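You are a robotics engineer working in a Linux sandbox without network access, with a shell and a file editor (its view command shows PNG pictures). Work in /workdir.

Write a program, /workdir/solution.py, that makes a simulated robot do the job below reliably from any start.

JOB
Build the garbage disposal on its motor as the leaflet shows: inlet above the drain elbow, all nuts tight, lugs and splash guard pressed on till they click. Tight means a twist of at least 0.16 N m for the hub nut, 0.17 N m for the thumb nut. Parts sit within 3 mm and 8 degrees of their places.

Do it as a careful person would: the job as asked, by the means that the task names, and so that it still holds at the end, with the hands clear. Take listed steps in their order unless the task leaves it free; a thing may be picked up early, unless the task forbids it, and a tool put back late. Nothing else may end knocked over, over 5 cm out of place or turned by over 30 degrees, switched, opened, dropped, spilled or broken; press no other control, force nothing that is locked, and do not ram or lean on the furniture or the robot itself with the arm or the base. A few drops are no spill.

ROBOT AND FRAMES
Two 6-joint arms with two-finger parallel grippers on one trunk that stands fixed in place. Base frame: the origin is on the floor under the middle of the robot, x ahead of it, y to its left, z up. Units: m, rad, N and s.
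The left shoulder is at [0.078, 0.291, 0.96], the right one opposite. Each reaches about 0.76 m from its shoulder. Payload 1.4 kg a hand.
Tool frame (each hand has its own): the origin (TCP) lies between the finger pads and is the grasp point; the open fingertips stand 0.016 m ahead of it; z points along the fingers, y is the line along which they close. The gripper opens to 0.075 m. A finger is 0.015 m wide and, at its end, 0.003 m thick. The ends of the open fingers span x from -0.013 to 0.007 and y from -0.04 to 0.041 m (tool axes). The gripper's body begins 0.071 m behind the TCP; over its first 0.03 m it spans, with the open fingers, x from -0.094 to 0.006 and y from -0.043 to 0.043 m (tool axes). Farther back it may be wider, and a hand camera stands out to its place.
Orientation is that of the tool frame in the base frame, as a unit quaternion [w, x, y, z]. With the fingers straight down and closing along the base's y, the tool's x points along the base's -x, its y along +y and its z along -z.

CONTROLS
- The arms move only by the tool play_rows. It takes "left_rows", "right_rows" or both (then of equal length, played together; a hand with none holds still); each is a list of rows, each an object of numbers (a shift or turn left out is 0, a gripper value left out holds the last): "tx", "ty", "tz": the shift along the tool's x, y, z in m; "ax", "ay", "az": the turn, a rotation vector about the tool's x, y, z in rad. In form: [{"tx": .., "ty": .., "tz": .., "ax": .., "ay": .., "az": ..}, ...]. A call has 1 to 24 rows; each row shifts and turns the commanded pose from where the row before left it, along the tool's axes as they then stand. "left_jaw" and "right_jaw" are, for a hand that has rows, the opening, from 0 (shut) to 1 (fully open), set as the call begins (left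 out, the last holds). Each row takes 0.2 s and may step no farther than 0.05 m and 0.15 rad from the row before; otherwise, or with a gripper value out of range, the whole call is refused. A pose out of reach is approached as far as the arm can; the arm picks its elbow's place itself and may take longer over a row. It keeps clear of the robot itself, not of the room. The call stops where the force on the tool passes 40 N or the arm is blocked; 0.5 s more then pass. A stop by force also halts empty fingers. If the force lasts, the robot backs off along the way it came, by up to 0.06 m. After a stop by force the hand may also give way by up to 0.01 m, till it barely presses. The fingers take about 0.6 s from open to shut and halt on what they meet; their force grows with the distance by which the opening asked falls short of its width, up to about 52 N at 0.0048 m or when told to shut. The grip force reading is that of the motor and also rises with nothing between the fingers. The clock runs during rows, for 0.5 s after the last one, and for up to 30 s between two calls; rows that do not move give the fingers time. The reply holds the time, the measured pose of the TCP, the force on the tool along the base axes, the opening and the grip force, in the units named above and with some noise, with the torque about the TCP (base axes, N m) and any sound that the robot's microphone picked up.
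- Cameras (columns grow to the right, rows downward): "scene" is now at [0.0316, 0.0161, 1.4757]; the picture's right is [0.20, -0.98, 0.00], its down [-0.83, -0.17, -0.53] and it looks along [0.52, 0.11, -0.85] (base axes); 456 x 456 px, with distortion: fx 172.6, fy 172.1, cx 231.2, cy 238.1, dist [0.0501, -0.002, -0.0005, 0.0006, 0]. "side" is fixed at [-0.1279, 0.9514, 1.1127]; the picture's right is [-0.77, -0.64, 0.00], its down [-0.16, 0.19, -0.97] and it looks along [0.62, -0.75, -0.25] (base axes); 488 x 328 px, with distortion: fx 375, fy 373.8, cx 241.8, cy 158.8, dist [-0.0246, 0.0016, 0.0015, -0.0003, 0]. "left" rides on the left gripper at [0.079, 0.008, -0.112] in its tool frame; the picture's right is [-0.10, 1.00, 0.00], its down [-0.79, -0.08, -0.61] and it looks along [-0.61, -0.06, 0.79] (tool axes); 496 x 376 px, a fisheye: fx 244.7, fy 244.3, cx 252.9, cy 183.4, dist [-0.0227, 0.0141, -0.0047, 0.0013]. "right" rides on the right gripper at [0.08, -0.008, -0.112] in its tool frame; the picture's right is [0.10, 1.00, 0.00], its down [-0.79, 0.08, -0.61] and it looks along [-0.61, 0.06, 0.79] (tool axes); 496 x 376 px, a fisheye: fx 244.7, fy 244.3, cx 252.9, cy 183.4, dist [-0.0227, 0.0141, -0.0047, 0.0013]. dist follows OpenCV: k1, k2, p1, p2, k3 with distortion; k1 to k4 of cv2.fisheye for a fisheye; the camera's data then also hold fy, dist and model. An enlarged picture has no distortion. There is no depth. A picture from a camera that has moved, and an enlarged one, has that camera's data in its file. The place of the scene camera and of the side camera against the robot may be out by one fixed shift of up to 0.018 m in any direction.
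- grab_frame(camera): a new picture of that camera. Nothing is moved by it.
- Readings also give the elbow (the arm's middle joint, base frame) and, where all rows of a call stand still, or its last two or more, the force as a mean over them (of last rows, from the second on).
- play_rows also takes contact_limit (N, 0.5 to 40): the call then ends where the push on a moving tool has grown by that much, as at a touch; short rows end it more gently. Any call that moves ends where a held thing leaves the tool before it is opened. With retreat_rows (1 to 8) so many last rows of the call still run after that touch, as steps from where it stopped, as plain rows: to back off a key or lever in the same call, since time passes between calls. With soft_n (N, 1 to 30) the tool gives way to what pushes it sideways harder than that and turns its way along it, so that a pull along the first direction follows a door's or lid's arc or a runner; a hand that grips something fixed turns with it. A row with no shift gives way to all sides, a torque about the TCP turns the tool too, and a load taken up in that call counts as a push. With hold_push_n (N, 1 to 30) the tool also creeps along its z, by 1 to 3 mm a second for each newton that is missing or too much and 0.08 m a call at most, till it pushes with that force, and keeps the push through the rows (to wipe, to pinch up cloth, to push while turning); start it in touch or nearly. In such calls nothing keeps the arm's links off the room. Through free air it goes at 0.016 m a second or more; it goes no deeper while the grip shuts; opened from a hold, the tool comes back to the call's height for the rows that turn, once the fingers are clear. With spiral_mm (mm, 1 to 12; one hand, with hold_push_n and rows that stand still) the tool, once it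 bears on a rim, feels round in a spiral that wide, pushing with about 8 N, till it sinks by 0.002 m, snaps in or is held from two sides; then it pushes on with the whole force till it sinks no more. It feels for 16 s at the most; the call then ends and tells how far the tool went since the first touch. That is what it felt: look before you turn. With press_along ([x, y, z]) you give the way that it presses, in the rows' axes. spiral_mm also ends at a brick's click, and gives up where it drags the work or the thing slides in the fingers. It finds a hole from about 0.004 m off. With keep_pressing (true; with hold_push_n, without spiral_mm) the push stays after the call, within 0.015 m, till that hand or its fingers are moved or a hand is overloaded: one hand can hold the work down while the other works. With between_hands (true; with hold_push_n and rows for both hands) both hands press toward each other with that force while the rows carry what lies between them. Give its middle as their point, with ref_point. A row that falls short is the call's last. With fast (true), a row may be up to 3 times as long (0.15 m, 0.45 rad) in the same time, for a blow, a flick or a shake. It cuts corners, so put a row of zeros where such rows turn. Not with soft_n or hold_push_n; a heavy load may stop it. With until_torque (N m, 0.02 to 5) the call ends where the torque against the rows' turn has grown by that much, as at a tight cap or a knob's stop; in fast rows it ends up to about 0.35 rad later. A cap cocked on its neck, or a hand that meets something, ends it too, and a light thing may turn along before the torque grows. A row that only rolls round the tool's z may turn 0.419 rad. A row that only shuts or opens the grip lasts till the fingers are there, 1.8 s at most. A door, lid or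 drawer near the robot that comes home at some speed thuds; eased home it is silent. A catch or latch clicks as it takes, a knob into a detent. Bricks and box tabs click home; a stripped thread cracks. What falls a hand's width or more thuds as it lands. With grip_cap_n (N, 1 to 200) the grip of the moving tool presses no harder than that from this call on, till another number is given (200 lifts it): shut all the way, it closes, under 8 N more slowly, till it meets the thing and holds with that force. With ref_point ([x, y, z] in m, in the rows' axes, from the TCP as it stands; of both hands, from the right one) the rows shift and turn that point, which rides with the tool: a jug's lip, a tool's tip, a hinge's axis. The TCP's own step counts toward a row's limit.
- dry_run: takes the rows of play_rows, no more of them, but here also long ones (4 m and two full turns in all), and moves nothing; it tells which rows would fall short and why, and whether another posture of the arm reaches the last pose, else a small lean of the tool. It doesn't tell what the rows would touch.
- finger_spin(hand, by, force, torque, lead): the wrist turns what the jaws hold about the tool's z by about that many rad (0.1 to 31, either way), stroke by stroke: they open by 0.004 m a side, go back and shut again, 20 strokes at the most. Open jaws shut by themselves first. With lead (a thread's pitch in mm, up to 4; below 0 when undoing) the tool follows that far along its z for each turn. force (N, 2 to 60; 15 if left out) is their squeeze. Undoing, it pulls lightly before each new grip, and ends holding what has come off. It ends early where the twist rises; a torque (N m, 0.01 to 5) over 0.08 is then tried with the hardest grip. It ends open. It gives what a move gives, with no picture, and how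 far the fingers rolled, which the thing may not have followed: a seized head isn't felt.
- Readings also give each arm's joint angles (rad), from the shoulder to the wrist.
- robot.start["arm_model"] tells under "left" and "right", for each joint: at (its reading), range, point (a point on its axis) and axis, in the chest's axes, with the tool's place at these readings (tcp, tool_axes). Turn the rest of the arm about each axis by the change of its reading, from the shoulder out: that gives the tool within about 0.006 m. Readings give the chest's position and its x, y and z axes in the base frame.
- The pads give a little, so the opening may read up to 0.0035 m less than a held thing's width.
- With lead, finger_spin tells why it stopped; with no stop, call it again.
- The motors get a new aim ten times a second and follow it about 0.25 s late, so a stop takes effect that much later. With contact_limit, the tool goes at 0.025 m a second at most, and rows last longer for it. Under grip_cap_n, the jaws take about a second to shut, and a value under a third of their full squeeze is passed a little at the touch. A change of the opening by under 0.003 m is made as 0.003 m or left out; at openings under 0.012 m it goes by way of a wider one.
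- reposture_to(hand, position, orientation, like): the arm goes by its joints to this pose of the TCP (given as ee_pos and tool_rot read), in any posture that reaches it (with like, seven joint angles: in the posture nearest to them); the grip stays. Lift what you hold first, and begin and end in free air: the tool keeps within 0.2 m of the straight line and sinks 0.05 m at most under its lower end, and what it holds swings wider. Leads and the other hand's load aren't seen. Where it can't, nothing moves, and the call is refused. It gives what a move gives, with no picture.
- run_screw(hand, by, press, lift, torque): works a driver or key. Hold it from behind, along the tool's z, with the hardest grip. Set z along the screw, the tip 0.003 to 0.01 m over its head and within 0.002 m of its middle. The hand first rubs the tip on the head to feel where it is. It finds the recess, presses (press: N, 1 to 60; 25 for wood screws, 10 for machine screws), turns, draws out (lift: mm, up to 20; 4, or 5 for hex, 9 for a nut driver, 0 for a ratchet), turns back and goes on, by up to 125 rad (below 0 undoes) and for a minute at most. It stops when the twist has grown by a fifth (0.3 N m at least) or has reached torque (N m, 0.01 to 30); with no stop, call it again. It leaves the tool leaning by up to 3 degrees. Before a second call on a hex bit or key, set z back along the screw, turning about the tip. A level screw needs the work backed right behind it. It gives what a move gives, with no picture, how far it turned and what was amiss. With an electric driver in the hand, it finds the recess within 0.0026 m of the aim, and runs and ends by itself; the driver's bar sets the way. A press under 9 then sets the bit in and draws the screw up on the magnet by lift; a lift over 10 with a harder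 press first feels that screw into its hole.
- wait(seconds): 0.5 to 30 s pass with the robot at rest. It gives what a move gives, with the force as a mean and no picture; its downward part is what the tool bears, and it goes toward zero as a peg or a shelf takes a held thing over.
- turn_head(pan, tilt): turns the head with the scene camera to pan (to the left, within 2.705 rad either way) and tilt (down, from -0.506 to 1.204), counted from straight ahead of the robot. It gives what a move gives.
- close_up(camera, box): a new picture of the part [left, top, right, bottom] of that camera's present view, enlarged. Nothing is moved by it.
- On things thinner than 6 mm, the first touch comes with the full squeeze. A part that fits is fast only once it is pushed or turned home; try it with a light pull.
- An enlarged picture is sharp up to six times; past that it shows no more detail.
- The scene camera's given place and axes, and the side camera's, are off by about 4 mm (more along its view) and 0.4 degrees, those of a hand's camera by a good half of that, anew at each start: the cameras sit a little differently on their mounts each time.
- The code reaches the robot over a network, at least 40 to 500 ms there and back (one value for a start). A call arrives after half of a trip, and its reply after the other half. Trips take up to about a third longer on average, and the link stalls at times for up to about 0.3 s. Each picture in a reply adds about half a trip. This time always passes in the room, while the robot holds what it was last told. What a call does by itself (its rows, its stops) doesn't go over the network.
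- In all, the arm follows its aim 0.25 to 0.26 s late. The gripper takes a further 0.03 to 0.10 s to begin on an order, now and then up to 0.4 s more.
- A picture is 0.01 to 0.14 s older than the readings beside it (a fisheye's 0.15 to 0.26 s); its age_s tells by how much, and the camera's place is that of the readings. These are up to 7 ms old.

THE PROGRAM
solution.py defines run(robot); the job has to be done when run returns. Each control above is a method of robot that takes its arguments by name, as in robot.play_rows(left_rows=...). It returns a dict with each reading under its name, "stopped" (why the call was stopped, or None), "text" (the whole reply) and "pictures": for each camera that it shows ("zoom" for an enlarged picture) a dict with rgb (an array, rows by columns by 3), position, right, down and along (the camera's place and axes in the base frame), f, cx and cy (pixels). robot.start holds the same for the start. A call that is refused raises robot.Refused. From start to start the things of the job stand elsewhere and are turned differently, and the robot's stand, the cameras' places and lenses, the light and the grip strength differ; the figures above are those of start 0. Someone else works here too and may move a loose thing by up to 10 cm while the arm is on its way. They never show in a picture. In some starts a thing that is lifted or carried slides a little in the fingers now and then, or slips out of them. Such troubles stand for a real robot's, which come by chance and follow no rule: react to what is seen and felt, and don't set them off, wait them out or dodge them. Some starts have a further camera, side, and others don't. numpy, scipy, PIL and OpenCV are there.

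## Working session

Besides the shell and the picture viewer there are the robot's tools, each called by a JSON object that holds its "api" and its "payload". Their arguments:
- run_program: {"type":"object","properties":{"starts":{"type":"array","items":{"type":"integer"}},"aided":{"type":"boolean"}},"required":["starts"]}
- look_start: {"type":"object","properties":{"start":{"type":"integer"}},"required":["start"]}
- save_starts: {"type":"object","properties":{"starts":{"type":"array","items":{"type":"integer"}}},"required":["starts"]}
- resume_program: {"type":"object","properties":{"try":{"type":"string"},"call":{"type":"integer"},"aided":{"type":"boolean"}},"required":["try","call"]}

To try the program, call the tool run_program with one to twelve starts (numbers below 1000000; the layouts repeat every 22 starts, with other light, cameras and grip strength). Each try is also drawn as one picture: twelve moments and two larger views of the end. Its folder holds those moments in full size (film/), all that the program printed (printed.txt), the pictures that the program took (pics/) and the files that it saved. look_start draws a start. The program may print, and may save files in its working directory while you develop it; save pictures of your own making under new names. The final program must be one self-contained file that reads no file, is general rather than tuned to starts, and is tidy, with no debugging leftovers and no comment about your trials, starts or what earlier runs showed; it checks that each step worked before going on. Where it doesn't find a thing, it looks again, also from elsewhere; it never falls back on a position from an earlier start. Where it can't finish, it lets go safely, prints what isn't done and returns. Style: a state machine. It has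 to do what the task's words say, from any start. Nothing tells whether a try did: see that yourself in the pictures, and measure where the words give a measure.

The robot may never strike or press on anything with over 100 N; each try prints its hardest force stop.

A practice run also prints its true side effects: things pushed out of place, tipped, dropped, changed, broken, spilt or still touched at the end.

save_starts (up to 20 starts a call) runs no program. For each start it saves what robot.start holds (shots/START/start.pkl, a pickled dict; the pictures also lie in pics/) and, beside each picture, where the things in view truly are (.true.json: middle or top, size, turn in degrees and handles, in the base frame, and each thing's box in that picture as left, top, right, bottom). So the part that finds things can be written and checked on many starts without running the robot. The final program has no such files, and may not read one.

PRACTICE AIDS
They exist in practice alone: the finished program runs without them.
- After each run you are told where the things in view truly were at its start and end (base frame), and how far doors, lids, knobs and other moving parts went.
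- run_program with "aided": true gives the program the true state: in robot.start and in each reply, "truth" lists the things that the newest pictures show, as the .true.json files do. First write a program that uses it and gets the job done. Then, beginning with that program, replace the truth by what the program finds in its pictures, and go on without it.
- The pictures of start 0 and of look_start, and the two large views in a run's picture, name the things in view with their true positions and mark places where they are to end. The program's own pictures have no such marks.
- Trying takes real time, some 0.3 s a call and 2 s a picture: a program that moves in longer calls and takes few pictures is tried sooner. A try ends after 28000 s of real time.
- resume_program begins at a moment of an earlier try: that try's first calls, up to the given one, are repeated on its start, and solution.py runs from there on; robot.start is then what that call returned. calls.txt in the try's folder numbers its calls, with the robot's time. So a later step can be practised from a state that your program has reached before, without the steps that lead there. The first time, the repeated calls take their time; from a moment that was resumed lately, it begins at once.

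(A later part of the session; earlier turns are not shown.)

```bash
cd /workdir && ls && wc -l src/*.py && ls runs | tail -20
```

```text
build.sh
dev
lg.sh
m.sh
pics
res.sh
runs
sb.sh
shots
solution.py
spy.sh
src
start0
view
   191 src/a_geom.py
   216 src/b_shapes.py
   287 src/c_vision.py
   123 src/d_kin.py
   194 src/e_arm.py
   434 src/f_plan.py
   250 src/g_survey.py
   339 src/h_skills.py
   561 src/i_job.py
  2595 total
034_start14
034_start2
035_start24
035_start28
035_start3
035_start39
036_start24
036_start28
037_start24
038_start24
038_start3
039_start25
039_start29
039_start33
039_start61
040_start0
041_start0
041_start10
041_start13
041_start4
```

```bash
cd /workdir && cat src/h_skills.py
```

```text
FOLDED = np.array([-0.22, 0.36, -0.18, 0, 0])


def unshaded(eye, X, things):
    """Which points of the table show from the point eye past the tall things."""
    clear = np.ones(len(X), bool)
    for thing in (t for t in things if t.name in PIPES):
        for height in np.array([0.2, 0.55, 0.9]) * thing.kind.height:
            passing = X + (eye - X) * height / (eye[2] - TABLE_Z)
            clear &= norm((passing - thing.at)[:, :2]) > thing.kind.foot + 0.015
    return clear


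def in_sight(eye, X):
    """Which points a hand's camera at the pose eye has near and in view beside its fingers."""
    x, y, z = apply(inv(eye), X).T
    return (np.abs(x) < 0.9 * z) & (y < -0.12 * z) & (y > -0.8 * z) & (z < 0.6)


def showing(eye, X, solids):
    """The share of the points that show past the solids from the camera pose eye."""
    return 1 - hidden(View(np.zeros((1, 1, 3)), eye, 300.0, 0, 0), X, solids).mean()


def lookouts(arm, obstacles, fence, rolls=(-1.2, -0.6, 0, 0.6, 1.2)):
    """Poses in free air from which the hand's camera overlooks the table."""
    poses = [pose(arm.base + radius * heading(swing) + 0.04 * UP, tool_axes(swing, tilt) @ rot(2, roll))
             for swing in np.arange(-1.2, 1.3, 0.2) for roll in rolls
             for radius, tilt in ((0.22, 0), (0.3, 0), (0.3, 0.35), (0.37, 0.1), (0.45, 0.4), (0.54, 0.7))]
    return [T for T in poses if (T[0, 3] > 0.24 or T[1, 3] * arm.side > 0.28) and arm.spare(T) > 0.012
            and depth_inside(fence, hand_ends(T)).min() > 0
            and obstacles.room(T, FULL_GAP) > 0.039 and obstacles.elbow_room(arm, arm.model.angles(T)[0]) > 0.03]


def as_held(arm, goal):
    """A goal for the held thing, turned by as much as the thing is turned in the fingers."""
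    return goal @ flat(0, 0, 0, yaw_of(arm.grip.T @ arm.hold))


# ---------------------------------------------------------------- handling things

class Bench:
    """The arms, the head, what is known of the things, and the basic ways to find and move them."""

    def __init__(self, robot):
        self.head, self.arms = Head(robot), [Arm(robot, name) for name in SIDES]
        self.things, self.hull = [], None

    def named(self, name):
        return [t for t in self.things if t.name == name]

    @property
    def motor(self):
        return self.named('motor')[0]

    def others(self, *left_out):
        return [t for t in self.things if t not in left_out]

    def missing(self):
        return [name for name, count in COUNTS.items() for _ in range(count - len(self.named(name)))]

    def planner(self, thing, *left_out):
        return Planner(self.arms, thing, self.others(*left_out))

    # ---- getting about

    @property
    def fence(self):
        """An outline within which a hand meets no wall: over the robot's platform, and round the parts' place."""
        X = [(x, y) for x in PLATFORM[:, 0] for y in PLATFORM[:, 1] + (0.06, -0.06)]
        if self.hull is not None:
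            X += [p + 0.21 * heading(a)[:2] for p in self.hull for a in np.arange(12) * np.pi / 6]
        return outline_of(X)

    def travel(self, arm, goal, gap=None):
        """Takes the hand to the goal through free air."""
        postures = way_to(arm, goal, Obstacles(self.others(arm.held)), max(gap or 0, arm.gap), self.fence)
        arm.follow(postures, 0.048, gap, after=1)
        note('travel', arm.name, len(postures), goal, apart(goal, arm.T))  #DBG
        miss = apart(arm.model.true_pose(postures[-1]), arm.T)
        if norm(miss[:3]) > 0.03 or norm(miss[3:]) > 3 * DEG:
            note('RESTART')  #DBG
            arm.restart()
            arm.follow(postures[-1:], after=1)

    def stow(self, *arms):
        """Folds arms away, as far to their sides as the fence allows; tells whether one had to move."""
        moved = False
        for arm in arms:
            homes = [np.r_[swing * arm.side, FOLDED] for swing in (1.45, 1.05, 0.65, 0.3)]
            home = next((a for a in homes if depth_inside(self.fence, chain(a, arm.side)[0][3]) > 0), homes[-1])
            if np.abs(arm.angles - home).max() > 0.15:
                self.travel(arm, arm.model.true_pose(home))
                moved = True
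        return moved

    def reach(self, arm, goal, gap=None):
        self.stow(*(other for other in self.arms if other is not arm))
        self.travel(arm, goal, gap)

    # ---- finding things

    def bulk(self):
        return [solid for arm in self.arms for solid in arm.bulk()]

    def outline_table(self):
        """Notes the outline within which things have been seen to stand on the table."""
        X = [t.at[:2] + t.kind.foot * heading(a)[:2] for t in self.things if t.name != 'leaflet' for a in range(7)]
        self.hull = outline_of(X if self.hull is None else [*X, *self.hull])

    def survey(self):
        """Checks the known things and seeks the missing ones with the scene camera."""
        self.stow(*self.arms)
        wide, hiding, first = self.head.wide_view(), self.bulk(), self.hull is None
        bare = self.head.bare = self.head.find_table(wide)
        if not self.named('leaflet'):
            self.things += self.head.find_leaflet(wide, hiding)
        view = self.head.table_view(bare)
        for thing in [t for t in self.things if t.loose and all(t is not arm.held for arm in self.arms)]:
            if self.is_gone(view, thing, hiding):
                self.things.remove(thing)
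        self.things += search(view, self.missing(), bare, self.things, self.head.table)
        note('survey', self.missing()); shot(view, [t.solid for t in self.things], 'survey')  #DBG
        if len(self.things) < 4:
            raise Setback('too few of the parts show')
        if first:
            self.head.straighten(view, self.things)
        self.outline_table()

    def is_gone(self, view, thing, hiding):
        """Whether the view shows a thing's place clearly, and the thing is not there."""
        mesh, others = thing.kind.mesh, [t.solid for t in self.others(thing)] + hiding
        fit = locate(view, mesh, thing.T, spread((2, 2, 0.5), (0.2, 0.2, 3)), others)
        note('still there', thing.name, fit.score, fit.points)  #DBG
        return (fit.score < 0.45 and fit.points > 0.7 * len(outline(view, mesh, thing.T)[0])
                and table_around(view, thing, self.head.table, others) is not None)

    def comb(self, X, odds):
        """Seeks the missing things with the hands' cameras, first on the likeliest of the table's points."""
        obstacles = Obstacles(self.things)
        posts = [(arm, T, in_sight(T @ arm.mount, X) & unshaded((T @ arm.mount)[:3, 3], X, self.things))
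                 for arm in self.arms if arm.trusted and not arm.held for T in lookouts(arm, obstacles, self.fence)]
        for _ in range(14 if posts else 0):
            weight = odds * np.exp(np.minimum(depth_inside(self.hull, X), 0) / 0.06)
            arm, T, seen = max(posts, key=lambda post: weight[post[2]].sum())
            most = weight[seen].sum()
            if not self.missing() or most < 0.5:
                break
            self.reach(arm, T, FULL_GAP)
            arm.find_self(self.things)
            while self.missing() and weight[seen].sum() > 0.15 * most:
                near = norm(X[seen, None] - X) < 0.1
                middle = X[seen][np.argmax(near @ (weight * seen))]
                region = seen & (norm(X - middle) < 0.1)
                view = arm.close_view(middle, 0.17)
                table = table_colour(view, X[norm(X - middle) < 0.17])
                self.things += search(view, self.missing(), X[region], self.things, table, arm.own_solids(), 0.03)
                note('comb', arm.name, middle, weight[region].sum(), self.missing()); shot(view, [t.solid for t in self.things], 'comb')  #DBG
                weight, odds = weight * ~region, odds * ~region
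            self.outline_table()

    def find_motor(self):
        """Measures the motor's place anew with the scene camera."""
        self.stow(*self.arms)
        motor, mesh = self.motor, self.assembly()
        view = self.head.close_view(apply(motor.T, mesh.middle), 0.22)
        for shift, turn in ((10, 20), (40, 60)):
            fit = locate(view, mesh, motor.T, spread((shift, shift, 0.5), (0.2, 0.2, 7)), self.bulk(),
                         np.arange(-turn, turn + 1, 10) * DEG)
            note('motor', fit.score, fit.points, apart(fit.T, motor.T)); shot(view, [(mesh, fit.T)], 'motor')  #DBG
            if fit.score > 0.55:
                motor.T = level(fit.T, TABLE_Z)
                return
        raise Setback('the motor does not show', motor)

    def assembly(self, left_out=None):
        """The motor with what can be seen of the fitted parts, as one mesh in the motor's frame."""
        parts = [t for t in self.others(left_out) if t.on]
        if any(t.name == 'hopper' for t in parts):
            parts = [t for t in parts if t.name not in ('seal', 'turntable', 'lug', 'hub nut', 'grind ring')]
        return joined([(t.kind.mesh, inv(self.motor.T) @ t.T) for t in [self.motor, *parts]])

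    # ---- seeing with the hand

    def sight(self, arm, thing):
        """The pose of a thing as this hand's camera sees it."""
        kind = thing.kind
        view = arm.close_view(apply(thing.T, kind.mesh.middle), kind.mesh.radius + 0.012)
        cov = carried(arm.model.doubt(arm.angles), arm.T[:3, 3], thing.at) + spread((3, 3, 0), (0, 0, 4))
        yaws = all_yaws(kind) - kind.period / 2 if 0 < kind.period < 1.1 else (0,)
        others = arm.own_solids() + [t.solid for t in self.others(thing) if norm((t.at - thing.at)[:2]) < 0.2]
        fit = locate(view, kind.mesh, thing.T, cov, others, yaws)
        if fit.score < 0.6 and kind.period > 1.1:
            turned_fit = locate(view, kind.mesh, thing.T, cov, others, np.array([-24, -12, 12, 24]) * DEG)
            fit = turned_fit if turned_fit.score > fit.score + 0.05 else fit
        note('sight', thing.name, fit.score, fit.points, apart(fit.T, thing.T)); shot(view, [(kind.mesh, fit.T)], 'sight ' + thing.name, others)  #DBG
        if fit.score < 0.42:
            raise Setback('the %s is not where it was' % thing.name, thing)
        if thing.name in PIPES:
            return face(view, thing, fit.T, others)
        turn = yaw_of(inv(thing.T) @ fit.T)
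        return fit.T @ flat(0, 0, 0, wrap(turn, kind.period or 1e-9) - turn)

    def look_for_pipe(self, thing):
        """Looks at the motor or the hopper from a new place, where its pipe should show in the likely headings."""
        pipe, obstacles = PIPES[thing.name].quads[::5, 0], Obstacles(self.things)
        poses = [thing.T @ flat(0, 0, 0, k * 120 * DEG) for k in np.argsort(-thing.headings)]

        def worth(post):
            eye = post[1] @ post[0].mount
            shares = [showing(eye, apply(T, pipe), [(thing.kind.mesh, T)]) for T in poses]
            novelty = min([0.15, *(norm(eye[:3, 3] - earlier) for earlier in thing.eyes)])
            return np.dot(shares, (2, 2, 1)) + 8 * novelty - 2 * norm(eye[:3, 3] - thing.at)

        posts = [(arm, T) for arm in self.arms if arm.trusted for T in lookouts(arm, obstacles, self.fence)
                 if in_sight(T @ arm.mount, thing.at + 0.05 * UP)]
        arm, T = max(posts, key=worth) if posts else (self.arms[0], self.arms[0].T)
        thing.eyes.append((T @ arm.mount)[:3, 3])
        if posts:
            self.reach(arm, T, FULL_GAP)
            arm.find_self(self.things)
            self.sight(arm, thing)

    def measure_hold(self, arm):
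        """Measures how the thing sits in the fingers; tells how far that is from what was thought."""
        mesh, load, T = arm.held.mesh, arm.load, arm.T
        view = arm.close_view(apply(load, mesh.middle), mesh.radius + 0.01)
        others = arm.own_solids() + [t.solid for t in self.others(arm.held) if t.name in PIPES]
        if len(outline(view, mesh, load, others)[0]) < 0.5 * len(outline(view, mesh, load, arm.own_solids())[0]):
            note('hold hidden')  #DBG
            return 0.0
        axes = np.kron(np.eye(2), T[:3, :3])
        fits = []
        for shift, turn in ((2, 3), (5, 8)):
            cov = axes @ spread((shift, 0.4, shift), (turn / 2, turn, turn)) @ axes.T
            fits.append(locate(view, mesh, load, carried(cov, apply(T, (0, 0, 0.01)), load[:3, 3]), others))
            if fits[-1].score > 0.6:
                break
        fit = fits[0] if fits[0].score > fits[-1].score - 0.05 else fits[-1]
        note('hold', arm.held.name, fit.score, fit.points, len(fits), axes.T @ apart(fit.T, load)); shot(view, [(mesh, fit.T)], 'hold ' + arm.held.name, others)  #DBG
        if fit.score < (0.33 if fit is fits[0] else 0.45):
            raise Setback('the %s does not show in the fingers' % arm.held.name)
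        if arm.held.kind.period == 0:
            fit.T = fit.T @ flat(0, 0, 0, yaw_of(inv(fit.T) @ load))
        arm.hold = inv(T) @ fit.T
        return norm(apart(fit.T, load)[:2])

    # ---- taking and leaving

    def hover(self, arm, thing, grip):
        """Brings the open hand over a thing for the grip; gives the thing's pose as the hand sees it."""
        self.reach(arm, raised(thing.T @ grip.T, grip.over + 0.025), max(grip.width + 0.014, 0.036))
        arm.find_self(self.things)
        thought = thing.T
        seen = self.sight(arm, thing)
        off = apart(seen, thought)
        if arm.spare(seen @ grip.T) < -MM or norm(off[:2]) > 0.02 or abs(off[5]) > 0.6:
            thing.T = level(seen, thing.T[2, 3])
            raise Setback('the %s is not as handy as it seemed' % thing.name)
        return seen

    def descend(self, arm, grip, seen, opening):
        """Lowers the hand to the grip on a thing that it has seen at a pose."""
        T = seen @ grip.T
        free = arm.arrive(raised(T, grip.over + 0.005), gap=opening)
        if free:
            arm.settle(T, 0.5)
            miss = apart(arm.T, T)[:3]
            note('at grasp', apart(arm.T, T))  #DBG
            free = norm(miss) < 10 * MM and (norm(miss) < 3 * MM and miss[2] < 1.8 * MM or arm.arrive(T, 2))
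        if not free:
            arm.restart()
            raise Setback('something is in the way of the %s hand' % arm.name)

    def grasp(self, arm, thing, grip):
        """Shuts the fingers on a thing; gives its pose in the tool frame."""
        seen = self.hover(arm, thing, grip)
        self.descend(arm, grip, seen, grip.width + 0.014)
        arm.jaws(0, grip.squeeze)
        note('gap', arm.gap, apart(arm.T, seen @ grip.T))  #DBG
        if not max(grip.width - 0.007, 0.0015) < arm.gap < grip.width + 0.004:
            raise Setback('the fingers missed the %s' % thing.name, thing)
        hold = inv(arm.T) @ seen
        hold[1, 3] = inv(grip.T)[1, 3]
        return hold

    def pick(self, arm, thing, grip):
        hold = self.grasp(arm, thing, grip)
        if thing.name == 'seal':
            thing.squash = (arm.gap + MM) / grip.width
            hold = hold @ flat(0, 0, 0, bearing(inv(hold)[:3, 1]) - np.pi / 2)
        arm.held, arm.hold, arm.grip = thing, hold, grip
        arm.shift((0.035 if thing.at[2] < TABLE_Z + 0.02 else 0.05) * UP, step=0.012)
        self.measure_hold(arm)

    def let_go(self, arm, room=0.006):
        thing = arm.held
        thing.T, thing.squash, arm.held = arm.load, 1.0, None
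        arm.jaws(arm.grip.width + room)
        arm.shift((arm.grip.over + 0.025) * UP, step=0.015)

    def put_down(self, arm, goal):
        thing = arm.held
        self.travel(arm, raised(goal, 0.03) @ inv(arm.hold))
        arm.find_self(self.things)
        with contextlib.suppress(Setback):
            self.measure_hold(arm)
        arm.arrive(raised(goal, 0.008) @ inv(arm.hold))
        arm.jiggle(raised(goal, 0.008) @ inv(arm.hold), raised(goal, -0.006) @ inv(arm.hold))
        self.let_go(arm, 0.012)
        thing.T = level(thing.T, TABLE_Z)
        thing.T = level(self.sight(arm, thing), TABLE_Z)

    def draw(self, tow):
        """Draws a thing over the table by an ear, which is lifted a little so that the thing slides lightly.
        The pull is raised or eased, leg by leg, as the hand lags behind its aim or runs ahead of it."""
        arm, thing = tow.arm, tow.thing
        lift, pull = (15.0, 6.0) if thing.name == 'motor' else (1.0, 1.0)
        hold = self.grasp(arm, thing, tow.grip)
        poses = [T @ inv(tow.path[0]) @ arm.T for T in tow.path]
        way = poses[-1][:3, 3] - poses[0][:3, 3]
        way /= norm(way)
        for leg in [poses[:1]] + [poses[n:n + 2] for n in range(1, len(poses), 2)] + 4 * [poses[-1:]]:
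            forces = [up * UP + pull * way for up in np.linspace(lift, 0, 16)]
            force = next((force for force in forces if arm.give(leg[-1], force) < MOST_GIVE), forces[-1])
            arm.follow([arm.pushing(T, force) for T in leg], 0.011, after=1)
            lag = (leg[-1][:3, 3] - arm.T[:3, 3]) @ way
            note('  leg', pull, force[2], arm.give(leg[-1], force), apart(arm.T, leg[-1]), arm.force / 1e3)  #DBG
            if leg[-1] is poses[-1] and lag < 0.008:
                break
            pull = np.clip(pull + 130 * lag, 0, 20)
        thing.T = level(arm.T @ hold, TABLE_Z)
        note('drawn', apart(thing.T, tow.path[-1]), arm.force / 1e3)  #DBG
        arm.move(thing.T @ inv(hold), step=0.012, after=1)
        arm.jaws(tow.grip.width + 0.014)
        arm.shift((tow.grip.over + 0.025) * UP, step=0.015)
        thing.T = level(self.sight(arm, thing), TABLE_Z)
```

```bash
cd /workdir && cat src/i_job.py
```

```text
# ---------------------------------------------------------------- fitting parts

class Seat:
    """A step of the leaflet: a part's place on its carrier (mm), and the turn after which the place repeats (0: any).
    The fit begins at the height entry over the place, and the fingers leave the part at the height rest."""

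    def __init__(self, name, at, period, entry, rest=0, pitch=0, carrier='motor'):
        self.name, self.carrier, self.T = name, carrier, flat(*(np.array(at) * MM))
        self.period, self.entry, self.rest, self.pitch = period * DEG, entry * MM, rest * MM, pitch * MM
        self.part, self.done, self.clicked = None, False, False
        self.turned = self.presses = self.looks = self.wrenches = 0

    def holds(self, off):
        """Whether a part that is off its place by this pose is home, or is on its way there if it isn't done."""
        slack = 0 if self.done else self.rest if self.pitch else self.entry * (self.name in PRESSING)
        return (norm(off[:2, 3]) < 3 * MM and off[2, 3] < 3.5 * MM + slack and abs(wrap(yaw_of(off), self.period or 1e-9)) < 7 * DEG
                and lean_of(off) < (12 if slack else 5) * DEG)


def leaflet_steps():
    return [Seat('seal', (0, 0, 126), 0, 36, rest=19),
            Seat('turntable', (0, 0, 136), 0, 26),
            *[Seat('lug', (k * PIN_RADIUS, 0, 4), 180, 10, carrier='turntable') for k in (1, -1)],
            Seat('hub nut', (0, 0, 152), 0, 10, rest=7, pitch=1.25),
            Seat('grind ring', (0, 0, 126), 0, 15),
            Seat('gasket', (0, 0, 140), 0, 19, rest=17),
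            Seat('hopper', (0, 0, 149), 360, 16),
            *[Seat('thumb nut', ear / MM + 155 * UP, 0, 10, rest=6, pitch=1.0) for ear in EARS],
            Seat('mounting ring', (0, 0, 211), 120, 22),
            Seat('splash guard', (0, 0, 219), 0, 14),
            Seat('stopper', (0, 0, 222), 0, 17, rest=3)]


PRESSING = {name: [Grip(radius * heading(a), a, tilt * DEG, height, 0, gap)
                   for a in np.arange(0, 360, 15) * DEG for tilt in (0, 8, 15, 22, 30, 38)]
            for name, radius, height, gap in (('seal', 0, 10, 18), ('lug', 0, 12, 0), ('splash guard', 15, 20, 75))}
TIGHT_TWIST = 0.42


class Workshop(Bench):
    """The ways to fit a part to the seat that is at hand."""

    def __init__(self, robot):
        super().__init__(robot)
        self.seats, self.seat = leaflet_steps(), None

    @property
    def carrier(self):
        return self.named(self.seat.carrier)[0]

    @property
    def place(self):
        return self.carrier.T @ self.seat.T

    def see_place(self, arm, part=None):
        """A view of the seat, the place as it shows there, and the solids that may hide a part in it. A part that
        is on the seat already is not gone by."""
        motor, mesh, carrier = self.motor, self.assembly(part), self.carrier
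        hiding = [(part.kind.mesh, level(part.T, self.place[2, 3]))] if part else []
        focus = (self.place[:3, 3] + np.r_[motor.at[:2], self.place[2, 3]]) / 2 + (self.seat.entry - 0.015) * UP
        view = arm.close_view(focus, 0.12 if self.seat.name == 'hopper' else 0.095)
        others = arm.own_solids() + ([(arm.held.mesh, arm.load)] if arm.held else [])
        cov = carried(arm.model.doubt(arm.angles) * 2, arm.T[:3, 3], motor.at) + spread((2, 2, 0), (0, 0, 1))
        mesh.middle, mesh.radius = apply(inv(motor.T), focus), 0.06
        fit = locate(view, mesh, motor.T, cov, others + hiding, tries=2)
        note('assembly', fit.score, fit.points, apart(fit.T @ pose(mesh.middle), motor.T @ pose(mesh.middle))); shot(view, [(mesh, fit.T)] + ([(arm.held.mesh, arm.load)] if arm.held else []), 'assembly', arm.own_solids())  #DBG
        if fit.score < 0.35:
            raise Setback('the motor is not where it was', motor)
        seen = fit.T @ inv(motor.T) @ carrier.T
        if carrier is not motor:
            turn = locate(view, carrier.kind.mesh, seen, spread(0.3, (0.2, 0.2, 5)),
                          others + [(motor.kind.mesh, fit.T), *hiding], np.array([0, -8, 8]) * DEG)
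            note('carrier', turn.score, apart(turn.T, seen))  #DBG
            if turn.score > 0.4:
                carrier.T, seen = carrier.T @ flat(0, 0, 0, yaw_of(inv(seen) @ turn.T)), turn.T
        return view, seen @ self.seat.T, others + [(mesh, fit.T)]

    def see_part(self, arm, part):
        """The part's pose against its place on the seat, as the hand sees it (None if it isn't near)."""
        seat = self.seat
        view, place, others = self.see_place(arm, part)
        guess = place @ flat(0, 0, seat.rest / 2 * bool(seat.pitch), yaw_of(inv(self.place) @ part.T))
        yaws = all_yaws(part.kind) if seat.pitch else (0,)
        fit = locate(view, part.kind.mesh, guess, spread((1, 1, 5), (2, 2, 6)), others, yaws)
        if fit.score < 0.55:
            wider = locate(view, part.kind.mesh, raised(guess, seat.entry / 2), spread(7, 8), others, yaws)
            fit = wider if wider.score > fit.score + 0.1 else fit
        note('part', part.name, fit.score, fit.points, apart(fit.T, place @ flat(0, 0, 0, yaw_of(inv(place) @ guess)))); shot(view, [(part.kind.mesh, fit.T)], 'part', others)  #DBG
        return inv(place) @ fit.T if fit.score > 0.35 else None

    def line_up(self, arm, height):
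        """Brings the held part to a height right over its place; gives the pose in which it is to end."""
        for attempt in range(7):
            place = self.see_place(arm)[1]
            turn = yaw_of(inv(place) @ arm.load)
            goal = place @ flat(0, 0, 0, turn - wrap(turn, self.seat.period or 1e-9))
            miss = apart(raised(goal, height), arm.load)
            note('miss', miss)  #DBG
            if attempt == 6 or (norm(miss[:2]) < (0.4 + 0.06 * attempt) * MM and abs(miss[2]) < 2 * MM
                                and norm(miss[3:]) < (0.8 + 0.1 * attempt) * DEG):
                return goal
            arm.settle(raised(goal, height) @ inv(arm.hold), 0.8 if attempt == 0 else 0.5)

    def sink(self, arm, goal):
        """Lowers the held part onto its seat, first just past the entry; tells whether it went down. A seal that is
        squashed by the grip may stop on the shaft's shoulder; it goes on once it is let go."""
        seat = self.seat
        stages = [(seat.entry - 0.010, seat.entry - 0.003)] * (seat.entry - seat.rest > 0.012)
        for aim, enough in stages + [(seat.rest - 0.005, seat.rest + (0.002 if seat.pitch else 0.0035))]:
            for more in (0, 0.003):
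                now = raised(goal, arm.load[2, 3] - goal[2, 3])
                arm.jiggle(now @ inv(arm.hold), raised(goal, aim - more) @ inv(arm.hold))
                note('  sink to', (aim - more) * 1e3, apart(arm.load, goal), arm.force / 1e3)  #DBG
                if arm.load[2, 3] - goal[2, 3] < enough:
                    break
            else:
                return seat.name == 'seal' and arm.load[2, 3] - goal[2, 3] < seat.entry - 0.008
        return True

    def push(self, arm, T):
        """Pushes straight down at T, harder and harder till it clicks or the arm can do no more."""
        most = 20 * MOST_GIVE / arm.give(T, -20 * UP, False)
        forces = [*np.arange(10, most - 1, 4), *(most * np.array([1, 1.06, 1.12] if not arm.held else [1]))]
        with contextlib.suppress(Setback):
            for force in (force for force in forces if force < 37):
                arm.follow([arm.pushing(T, -force * UP)], 0.008, after=2)
                note('push', force, most, apart(arm.T, T), arm.force / 1e3)  #DBG
                if arm.clicked or arm.force[2] > 32:
                    break
        arm.move(T, step=0.015)

    def shown(self, eye, part):
        """The share of a part that shows from the camera pose eye, past the motor and the hopper."""
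        return showing(eye, apply(part.T, part.kind.points), [t.solid for t in self.others(part) if t.name in PIPES])


class Wrench:
    """An arm that turns a nut by a grip, with strokes from the heading first down to last."""

    def __init__(self, arm, grip, first, last, seat):
        self.arm, self.grip, self.first, self.last, self.seat = arm, grip, first, last, seat
        self.axis = None

    @property
    def yaw(self):
        middle = (self.first + self.last) / 2
        return middle + wrap(yaw_of(self.arm.T @ inv(self.grip.T)) - middle)

    def at(self, yaw, down=0.0):
        height = max(self.seat.rest - self.seat.turned * self.seat.pitch / (2 * np.pi), 0)
        return raised(flat(*self.axis, yaw), height - down) @ self.grip.T

    def swing(self, yaw, down=0.0, fast=True, **options):
        yaws = np.linspace(self.yaw, yaw, 2 + int(abs(yaw - self.yaw) / (0.33 if fast else 0.14)))
        return self.arm.move(*[self.at(y, down) for y in yaws[1:]], step=0.05, fast=fast, **options)

    def open_at(self, yaw):
        self.swing(yaw, gap=0.036, before=1, learn=0.5)
        note('  back', apart(self.arm.T, self.at(yaw)))  #DBG

    def stroke(self, down=MM, wary=False):
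        """Shuts on the nut and turns it to the end of the range; tells whether it ran freely."""
        start = self.yaw
        free = self.swing(self.last, down, not wary, gap=0, before=2, grip_cap_n=25,
                          **({'until_torque': 0.15} if wary else {}))
        self.seat.turned += start - self.yaw
        note('  turn', self.seat.turned, apart(self.arm.T, self.at(self.yaw)), self.arm.gap, self.arm.twist, free)  #DBG
        if self.arm.gap < self.grip.width - 0.005:
            raise Setback('the fingers lost the %s' % self.seat.name)
        return free and self.arm.twist < 0.24

    def tighten(self, yaw):
        """Turns the nut in small steps with the hardest grip; tells whether its twist got high enough."""
        self.open_at(yaw)
        self.arm.arrive(self.at(yaw))
        self.arm.jaws(0)
        twists = [0.0]
        for aim in np.arange(yaw, max(yaw - 1.0, self.last - 0.1), -3.5 * DEG)[1:]:
            self.arm.move(self.at(aim), after=1)
            twists.append(self.arm.twist)
            note('  twist', self.arm.twist, apart(self.arm.T, self.at(aim)), self.arm.gap)  #DBG
            if min(twists[-2:]) > TIGHT_TWIST - 0.06 and twists[-1] > TIGHT_TWIST:
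                break
        self.seat.turned += yaw - self.yaw
        self.arm.move(self.at(self.yaw))
        self.arm.jaws(0.036)
        return np.mean(sorted(twists)[-3:]) > TIGHT_TWIST - 0.1


# ---------------------------------------------------------------- the state machine

class Job(Workshop):
    """Each state is a method that gives the next one. A setback in any of them leads to recover."""

    def __init__(self, robot):
        super().__init__(robot)
        self.transfer = self.tow = self.arm = self.wrench = self.trouble = None
        self.setbacks = self.detours = self.tows = 0

    def run(self, state):
        while state:
            checkpoint(self, state)  #DBG
            try:
                state = state()
            except Setback as setback:
                print('Setback: %s.' % setback)
                note('SETBACK', setback)  #DBG
                self.trouble, self.setbacks = setback, self.setbacks + 1
                state = self.recover if self.setbacks < 20 else self.finish

    def start(self):
        for arm in self.arms:
            arm.find_fingers() or arm.find_fingers()
        self.survey()
        for _ in range(3):
            if (self.missing() or not self.named('leaflet')) and self.stow(*self.arms):
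                self.survey()
        return self.calibrate

    def calibrate(self):
        """Each hand looks at the parts from a few places, to learn where it truly is."""
        parts = [t for t in self.things if t.name != 'leaflet']
        X, sizes = np.array([t.at for t in parts]), np.array([t.kind.radius + 0.02 for t in parts])
        for arm in (arm for arm in self.arms if not arm.trusted):
            sightings = 0
            for roll in (0, -0.6, 0.6, -1.2, 1.2):
                posts = lookouts(arm, Obstacles(self.things), self.fence, (roll,))
                if posts and sightings < 3:
                    self.reach(arm, max(posts, key=lambda T: sizes @ in_sight(T @ arm.mount, X)), FULL_GAP)
                    sightings += arm.find_self(self.things)
            arm.trusted = sightings >= 2
        if not any(arm.trusted for arm in self.arms):
            raise Setback('neither hand sees the parts')
        return self.hunt if self.missing() else self.choose

    def review(self):
        if self.named('motor'):
            with contextlib.suppress(Setback):
                self.find_motor()
        self.survey()
        if not any(arm.trusted for arm in self.arms):
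            return self.calibrate
        return self.hunt if self.missing() else self.choose

    def hunt(self):
        """The hands' cameras seek what the scene camera has not found, first where that one sees no bare table."""
        X = grid(0.02)
        X = X[(depth_inside(self.hull, X) > -0.28) & (reach_to(X) < 0.82) & (platform_gap(X) > 0.02)]
        X = X[[not any(overlap(Thing('lug', pose(p)), t) for t in self.things if not t.on) for p in X]]
        unseen = ~unshaded(self.head.T[:3, 3], X, self.things) | (norm(X[:, None] - self.head.bare).min(1) > 0.012)
        odds = 0.1 + unseen
        if self.trouble and self.trouble.thing:
            odds += 2 * np.exp(-(norm((X - self.trouble.thing.at)[:, :2]) / 0.1) ** 2)
        self.comb(X, odds)
        if self.missing():
            self.setbacks += 5
            raise Setback('the %s cannot be found' % self.missing()[0])
        return self.choose

    def choose(self):
        self.seat = next((seat for seat in self.seats if not seat.done), None)
        if self.seat is None or self.detours > 30:
            return self.finish
        if self.seat.part:
            return self.revisit
        if self.motor.doubtful:
            self.look_for_pipe(self.motor)
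            return self.choose
        return self.make_room if self.tows < 3 else self.plan

    def make_room(self):
        """Draws the motor into easy reach if it stands too far away, and clears its site of parts in the way."""
        tow = self.tow = plan_tow(self.arms, self.motor, self.things, self.hull, 1 + 3 * self.tows)
        note('tow', tow.arm and tow.arm.name, tow.grip and round(tow.grip.floor / MM), tow.path[0], tow.path[-1], [t.name for t in tow.blocking])  #DBG
        if tow.blocking:
            if self.clear_away(tow.blocking, tow.path[-1], [Thing('motor', T) for T in tow.path[::-3]]):
                return self.move_aside
            for thing in tow.blocking:
                thing.stuck = True
            return self.make_room
        if tow.arm:
            self.tows += 1
            return self.pull
        self.tows = 3
        return self.choose

    def clear_away(self, things, site, reserved):
        """Plans to set the handiest of the things aside, clear of the reserved places and handy to the site."""
        arms = [min((arm for arm in self.arms if arm.trusted), key=lambda arm: norm(arm.base - site[:3, 3]))]

        def transfer(thing):
            later = Planner(arms, thing, self.others(self.motor) + grown(site, thing))
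            return set_aside(self.planner(thing), free_spots(thing, self.things + reserved, self.hull, arms),
                             lambda T: min(later.ease(T), 20))

        self.transfer = cheapest(map(transfer, things))
        return self.transfer is not None

    def pull(self):
        self.detours += 1
        self.draw(self.tow)
        if self.tow.thing is self.motor:
            self.find_motor()
        return self.choose

    def plan(self):
        """Finds the best way to bring a part to the seat: straight there, or by way of a free place on the table."""
        seat, place = self.seat, raised(self.place, self.seat.rest)

        def onward(planner, source):
            def slant(arm, goal):
                return (seat.name == 'turntable') * np.sin(yaw_of(goal) - bearing(goal[:3, 3] - arm.base)) ** 2
            return planner.best(source, turns(place, seat.period), seat.entry + 0.015 - seat.rest, 8 * MM, slant,
                                (24 if seat.name == 'hopper' else 90) * DEG)

        def relay(planner):
            arms = sorted(planner.arms, key=lambda arm: norm(arm.base - place[:3, 3]))[:1] + planner.near(planner.thing.T)
            return set_aside(planner, free_spots(planner.thing, self.things, self.hull, arms),
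                             lambda T: 1.5 + getattr(onward(planner, T), 'cost', np.inf))

        planners = [self.planner(t) for t in self.named(seat.name) if t.loose]
        direct = self.transfer = cheapest(onward(planner, planner.thing.T) for planner in planners)
        if direct is None or direct.cost > 5:
            self.transfer = cheapest([direct, *(relay(p) for p in planners if p.can_take(p.thing.T))])
        note('plan', seat.name, direct and direct.cost, self.transfer and (self.transfer.arm.name, round(self.transfer.grip.tilt / DEG), round(self.transfer.cost, 1), self.transfer is direct))  #DBG
        if self.transfer and self.transfer is direct and direct.thing.doubtful:
            self.look_for_pipe(direct.thing)
            return self.plan
        if self.transfer:
            return self.fetch if self.transfer is direct else self.move_aside
        for planner in (p for p in planners if not p.can_take(p.thing.T)):
            part = planner.thing
            self.tow = plan_draw(planner)
            if self.tow:
                return self.pull
            near = [t for t in self.others(part) if t.loose and norm(t.at - part.at) < 0.3]
            if self.clear_away([t for t in near if self.planner(part, t).can_take(part.T)], self.motor.T, [part]):
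                return self.move_aside
        self.setbacks += 5
        raise Setback('no hand can bring the %s to its place' % seat.name)

    def move_aside(self):
        transfer = self.transfer
        self.detours += 1
        self.pick(transfer.arm, transfer.thing, transfer.grip)
        self.put_down(transfer.arm, as_held(transfer.arm, transfer.goal))
        return self.choose

    def fetch(self):
        transfer, seat = self.transfer, self.seat
        arm, grip, goal = transfer.arm, transfer.grip, transfer.goal
        if seat.pitch:
            goal, self.wrench = self.first_stroke(transfer)
        self.pick(arm, transfer.thing, grip)
        self.travel(arm, raised(as_held(arm, goal), seat.entry + 0.015 - seat.rest) @ inv(arm.hold))
        arm.find_self(self.things)
        self.measure_hold(arm)
        self.arm = arm
        return self.insert

    def first_stroke(self, transfer):
        """A pose for a nut on its thread from which the same grip can give it a first turn, with the wrench for it."""
        arm, grip, axis = transfer.arm, transfer.grip, transfer.goal[:3, 3]
        obstacles = Obstacles(self.others(transfer.thing))

        def cost(yaw):
            return awkwardness(arm, flat(*axis, yaw) @ grip.T, 0.036, 0.02, obstacles)

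        starts = [(cost(yaw) - min(yaw - last, 2) / 2, flat(*axis, yaw), Wrench(arm, grip, first, last, self.seat))
                  for first, last in roll_ranges(arm, axis, grip, obstacles) for yaw in np.arange(last + 0.2, first, 0.1)]
        starts.append((cost(yaw_of(transfer.goal)) + 1, transfer.goal, None))
        return min(starts, key=lambda start: start[0])[1:]

    def insert(self):
        arm, seat = self.arm, self.seat
        for attempt in range(5):
            goal = self.line_up(arm, seat.entry + 0.004)
            if self.measure_hold(arm) > 0.7 * MM and attempt % 2 == 0:
                continue
            arm.clicked = False
            if self.sink(arm, goal):
                break
            arm.move(raised(goal, seat.entry + 0.007) @ inv(arm.hold), step=0.008)
            self.measure_hold(arm)
        else:
            raise Setback('the %s does not go onto its seat' % seat.name)
        part = seat.part = arm.held
        seat.turned = seat.presses = seat.looks = 0
        part.fit_on(self.carrier)
        if seat.name == 'seal':
            arm.move(raised(goal, arm.load[2, 3] - goal[2, 3] - 0.004) @ inv(arm.hold))
        if seat.name == 'lug':
            self.push(arm, goal @ inv(arm.hold))
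        if seat.pitch and self.wrench:
            self.wrench.axis = goal[:3, 3]
            self.wrench.stroke(down=0.004)
        self.let_go(arm)
        seat.clicked = arm.clicked
        return self.inspect

    def revisit(self):
        """Goes to look at the part on the seat, from another side than before."""
        part, obstacles = self.seat.part, Obstacles(self.things)

        def cost(view):
            arm, T = view
            alike = arm is self.arm and norm(apart(T, arm.T)[3:]) < 0.6
            return (awkwardness(arm, T, FULL_GAP, 0.02, obstacles) + np.arccos(-T[2, 2]) + 2 * alike
                    - 6 * self.shown(T @ arm.mount, part))

        views = [(arm, pose(part.at + (part.kind.height + rise) * UP, tool_axes(bearing(part.at - arm.base), tilt) @ rot(2, roll)))
                 for arm in self.arms if arm.trusted for tilt in (0.1, 0.35, 0.6) for roll in (-1.6, -0.8, 0, 0.8, 1.6)
                 for rise in (0.03, 0.06)]
        self.arm, T = min(views, key=cost)
        self.reach(self.arm, T, FULL_GAP)
        return self.inspect

    def inspect(self):
        """Checks that the part sits in its place, and goes on to fasten it if it has to be fastened."""
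        arm, seat, part = self.arm, self.seat, self.seat.part
        seat.looks += 1
        off = None
        if self.shown(arm.T @ arm.mount, part) > 0.25 or seat.looks > 1:
            off = self.see_part(arm, part)
        if off is None or not seat.holds(off):
            if seat.looks < 3:
                return self.revisit
            part.fit_on(None)
            seat.part, seat.done = None, False
            if off is None:
                raise Setback('the %s is not on its seat' % seat.name, part)
            part.T = self.place @ off
            raise Setback('the %s sits badly' % seat.name)
        seat.looks = 0
        part.T = self.place @ flat(0, 0, 0, yaw_of(off))
        if seat.pitch and not seat.done:
            part.T = raised(part.T, np.clip(off[2, 3], 0, seat.rest))
            return self.screw
        if off[2, 3] > 2.5 * MM if seat.name == 'seal' else seat.name in PRESSING and not seat.clicked:
            part.T = raised(part.T, max(off[2, 3], 0))
            return self.press
        seat.done = True
        return self.choose

    def press(self):
        """Presses the part home with the fingertips."""
        seat, part = self.seat, self.seat.part
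        seat.presses += 1
        if seat.presses > 4:
            self.setbacks += 20
            raise Setback('the %s does not go home' % seat.name)
        obstacles = Obstacles(self.others(part))

        def cost(option):
            arm, grip = option
            T = part.T @ grip.T
            return awkwardness(arm, T, grip.width, 0.03, obstacles) + 100 * arm.give(T, -20 * UP, False) + grip.blame

        arm, grip = min(((arm, grip) for arm in self.arms if arm.trusted for grip in PRESSING[seat.name]), key=cost)
        self.arm, arm.clicked = arm, False
        grip.blame += 1.5
        self.reach(arm, raised(part.T @ grip.T, 0.03), max(grip.width, 0.036))
        top = self.see_place(arm, part)[1] @ inv(self.place) @ part.T @ grip.T
        home = raised(top, self.place[2, 3] - part.at[2])
        arm.arrive(raised(top, 0.006), gap=grip.width)
        arm.jiggle(raised(top, 0.006), raised(home, -0.005))
        if seat.name != 'seal':
            self.push(arm, home)
        arm.move(raised(top, 0.03), gap=max(grip.width, 0.036))
        seat.clicked = arm.clicked
        return self.inspect

    def screw(self):
        """Runs the nut down its thread, stroke by stroke, till it binds."""
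        seat, nut = self.seat, self.seat.part
        obstacles = Obstacles(self.others(nut))
        strokes = [Wrench(arm, *best_stroke(arm, self.place[:3, 3], nut.kind, obstacles, 0.4 * seat.wrenches), seat)
                   for arm in self.arms if arm.trusted]
        wrench = self.wrench = max(strokes, key=lambda w: w.first - w.last + 0.3 * (w.arm is self.arm))
        note('wrench', wrench.arm.name, wrench.grip and wrench.grip.tilt / DEG, wrench.first - wrench.last)  #DBG
        if wrench.first - wrench.last < 0.5:
            self.setbacks += 20
            raise Setback('no hand has room to turn the %s' % seat.name)
        arm = self.arm = wrench.arm
        seat.wrenches += 1
        wrench.axis = self.place[:3, 3]
        yaw = min(np.arange(wrench.last, wrench.first, 0.1),
                  key=lambda y: awkwardness(arm, wrench.at(y), 0.036, 0.03, obstacles))
        self.reach(arm, raised(wrench.at(yaw), wrench.grip.over + 0.015), 0.036)
        wrench.axis = self.see_place(arm)[1][:3, 3]
        arm.arrive(raised(wrench.at(yaw), wrench.grip.over + 0.005))
        arm.settle(wrench.at(yaw), 0)
        return self.run_down

    def run_down(self):
        seat, wrench = self.seat, self.wrench
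        whole = 2 * np.pi * seat.rest / seat.pitch
        while seat.turned < 1.8 * whole:
            wrench.open_at(wrench.first)
            if not wrench.stroke(wary=seat.turned + wrench.first - wrench.last > whole - 4):
                return self.tighten
        seat.part.fit_on(None)
        seat.part = None
        raise Setback('the %s does not take on its thread' % seat.name)

    def tighten(self):
        seat, wrench = self.seat, self.wrench
        period = seat.part.kind.period
        yaw = wrench.yaw + period * np.floor((min(wrench.first, (wrench.first + wrench.last) / 2 + 0.9) - wrench.yaw) / period)
        if not wrench.tighten(yaw):
            return self.run_down
        seat.done = True
        self.arm.shift((wrench.grip.over + 0.025) * UP, step=0.015)
        seat.part.T = self.place
        return self.inspect

    def recover(self):
        """Frees the hands, forgets what may have moved, and goes on to look over the table."""
        thing = self.trouble.thing
        if self.transfer:
            self.transfer.grip.blame += 1.5
        for arm in self.arms:
            if arm.held and arm.held.on:
                self.let_go(arm)
            elif arm.T[2, 3] < TABLE_Z + 0.25:
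                if not arm.held:
                    arm.jaws(min(arm.gap + 0.012, FULL_GAP))
                arm.follow([posture_near(arm, raised(arm.T, 0.04))], 0.015)
        if thing in self.things and not thing.on and not any(t.on is thing for t in self.things):
            self.things.remove(thing)
        for arm in self.arms:
            self.unload(arm)
        return self.review

    def unload(self, arm):
        """Puts what the hand holds on a free place of the table."""
        if arm.held:
            planner = self.planner(arm.held)
            goals = [T for spot in free_spots(arm.held, self.things, self.hull, [arm]) for T in turns(flat(*spot), 0)]
            goal = min(goals, key=lambda T: planner.rate(arm, T @ arm.grip.T, arm.grip.width + 0.012, 0.03, 0))
            self.put_down(arm, as_held(arm, goal))

    def finish(self):
        """Empties the hands, takes them clear, and tells what is not done."""
        for arm in self.arms:
            with contextlib.suppress(Setback):
                self.let_go(arm) if arm.held and arm.held.on else self.unload(arm)
            with contextlib.suppress(Setback):
                if not arm.held:
                    arm.jaws(max(arm.gap, 0.036))
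                self.stow(arm)
        left = [seat.name for seat in self.seats if not seat.done]
        print('Not done: %s.' % ', '.join(left) if left else 'The disposal is built.')
        note('END', left)  #DBG


def run(robot):
    job = Job(robot)
    job.run(job.start)
```

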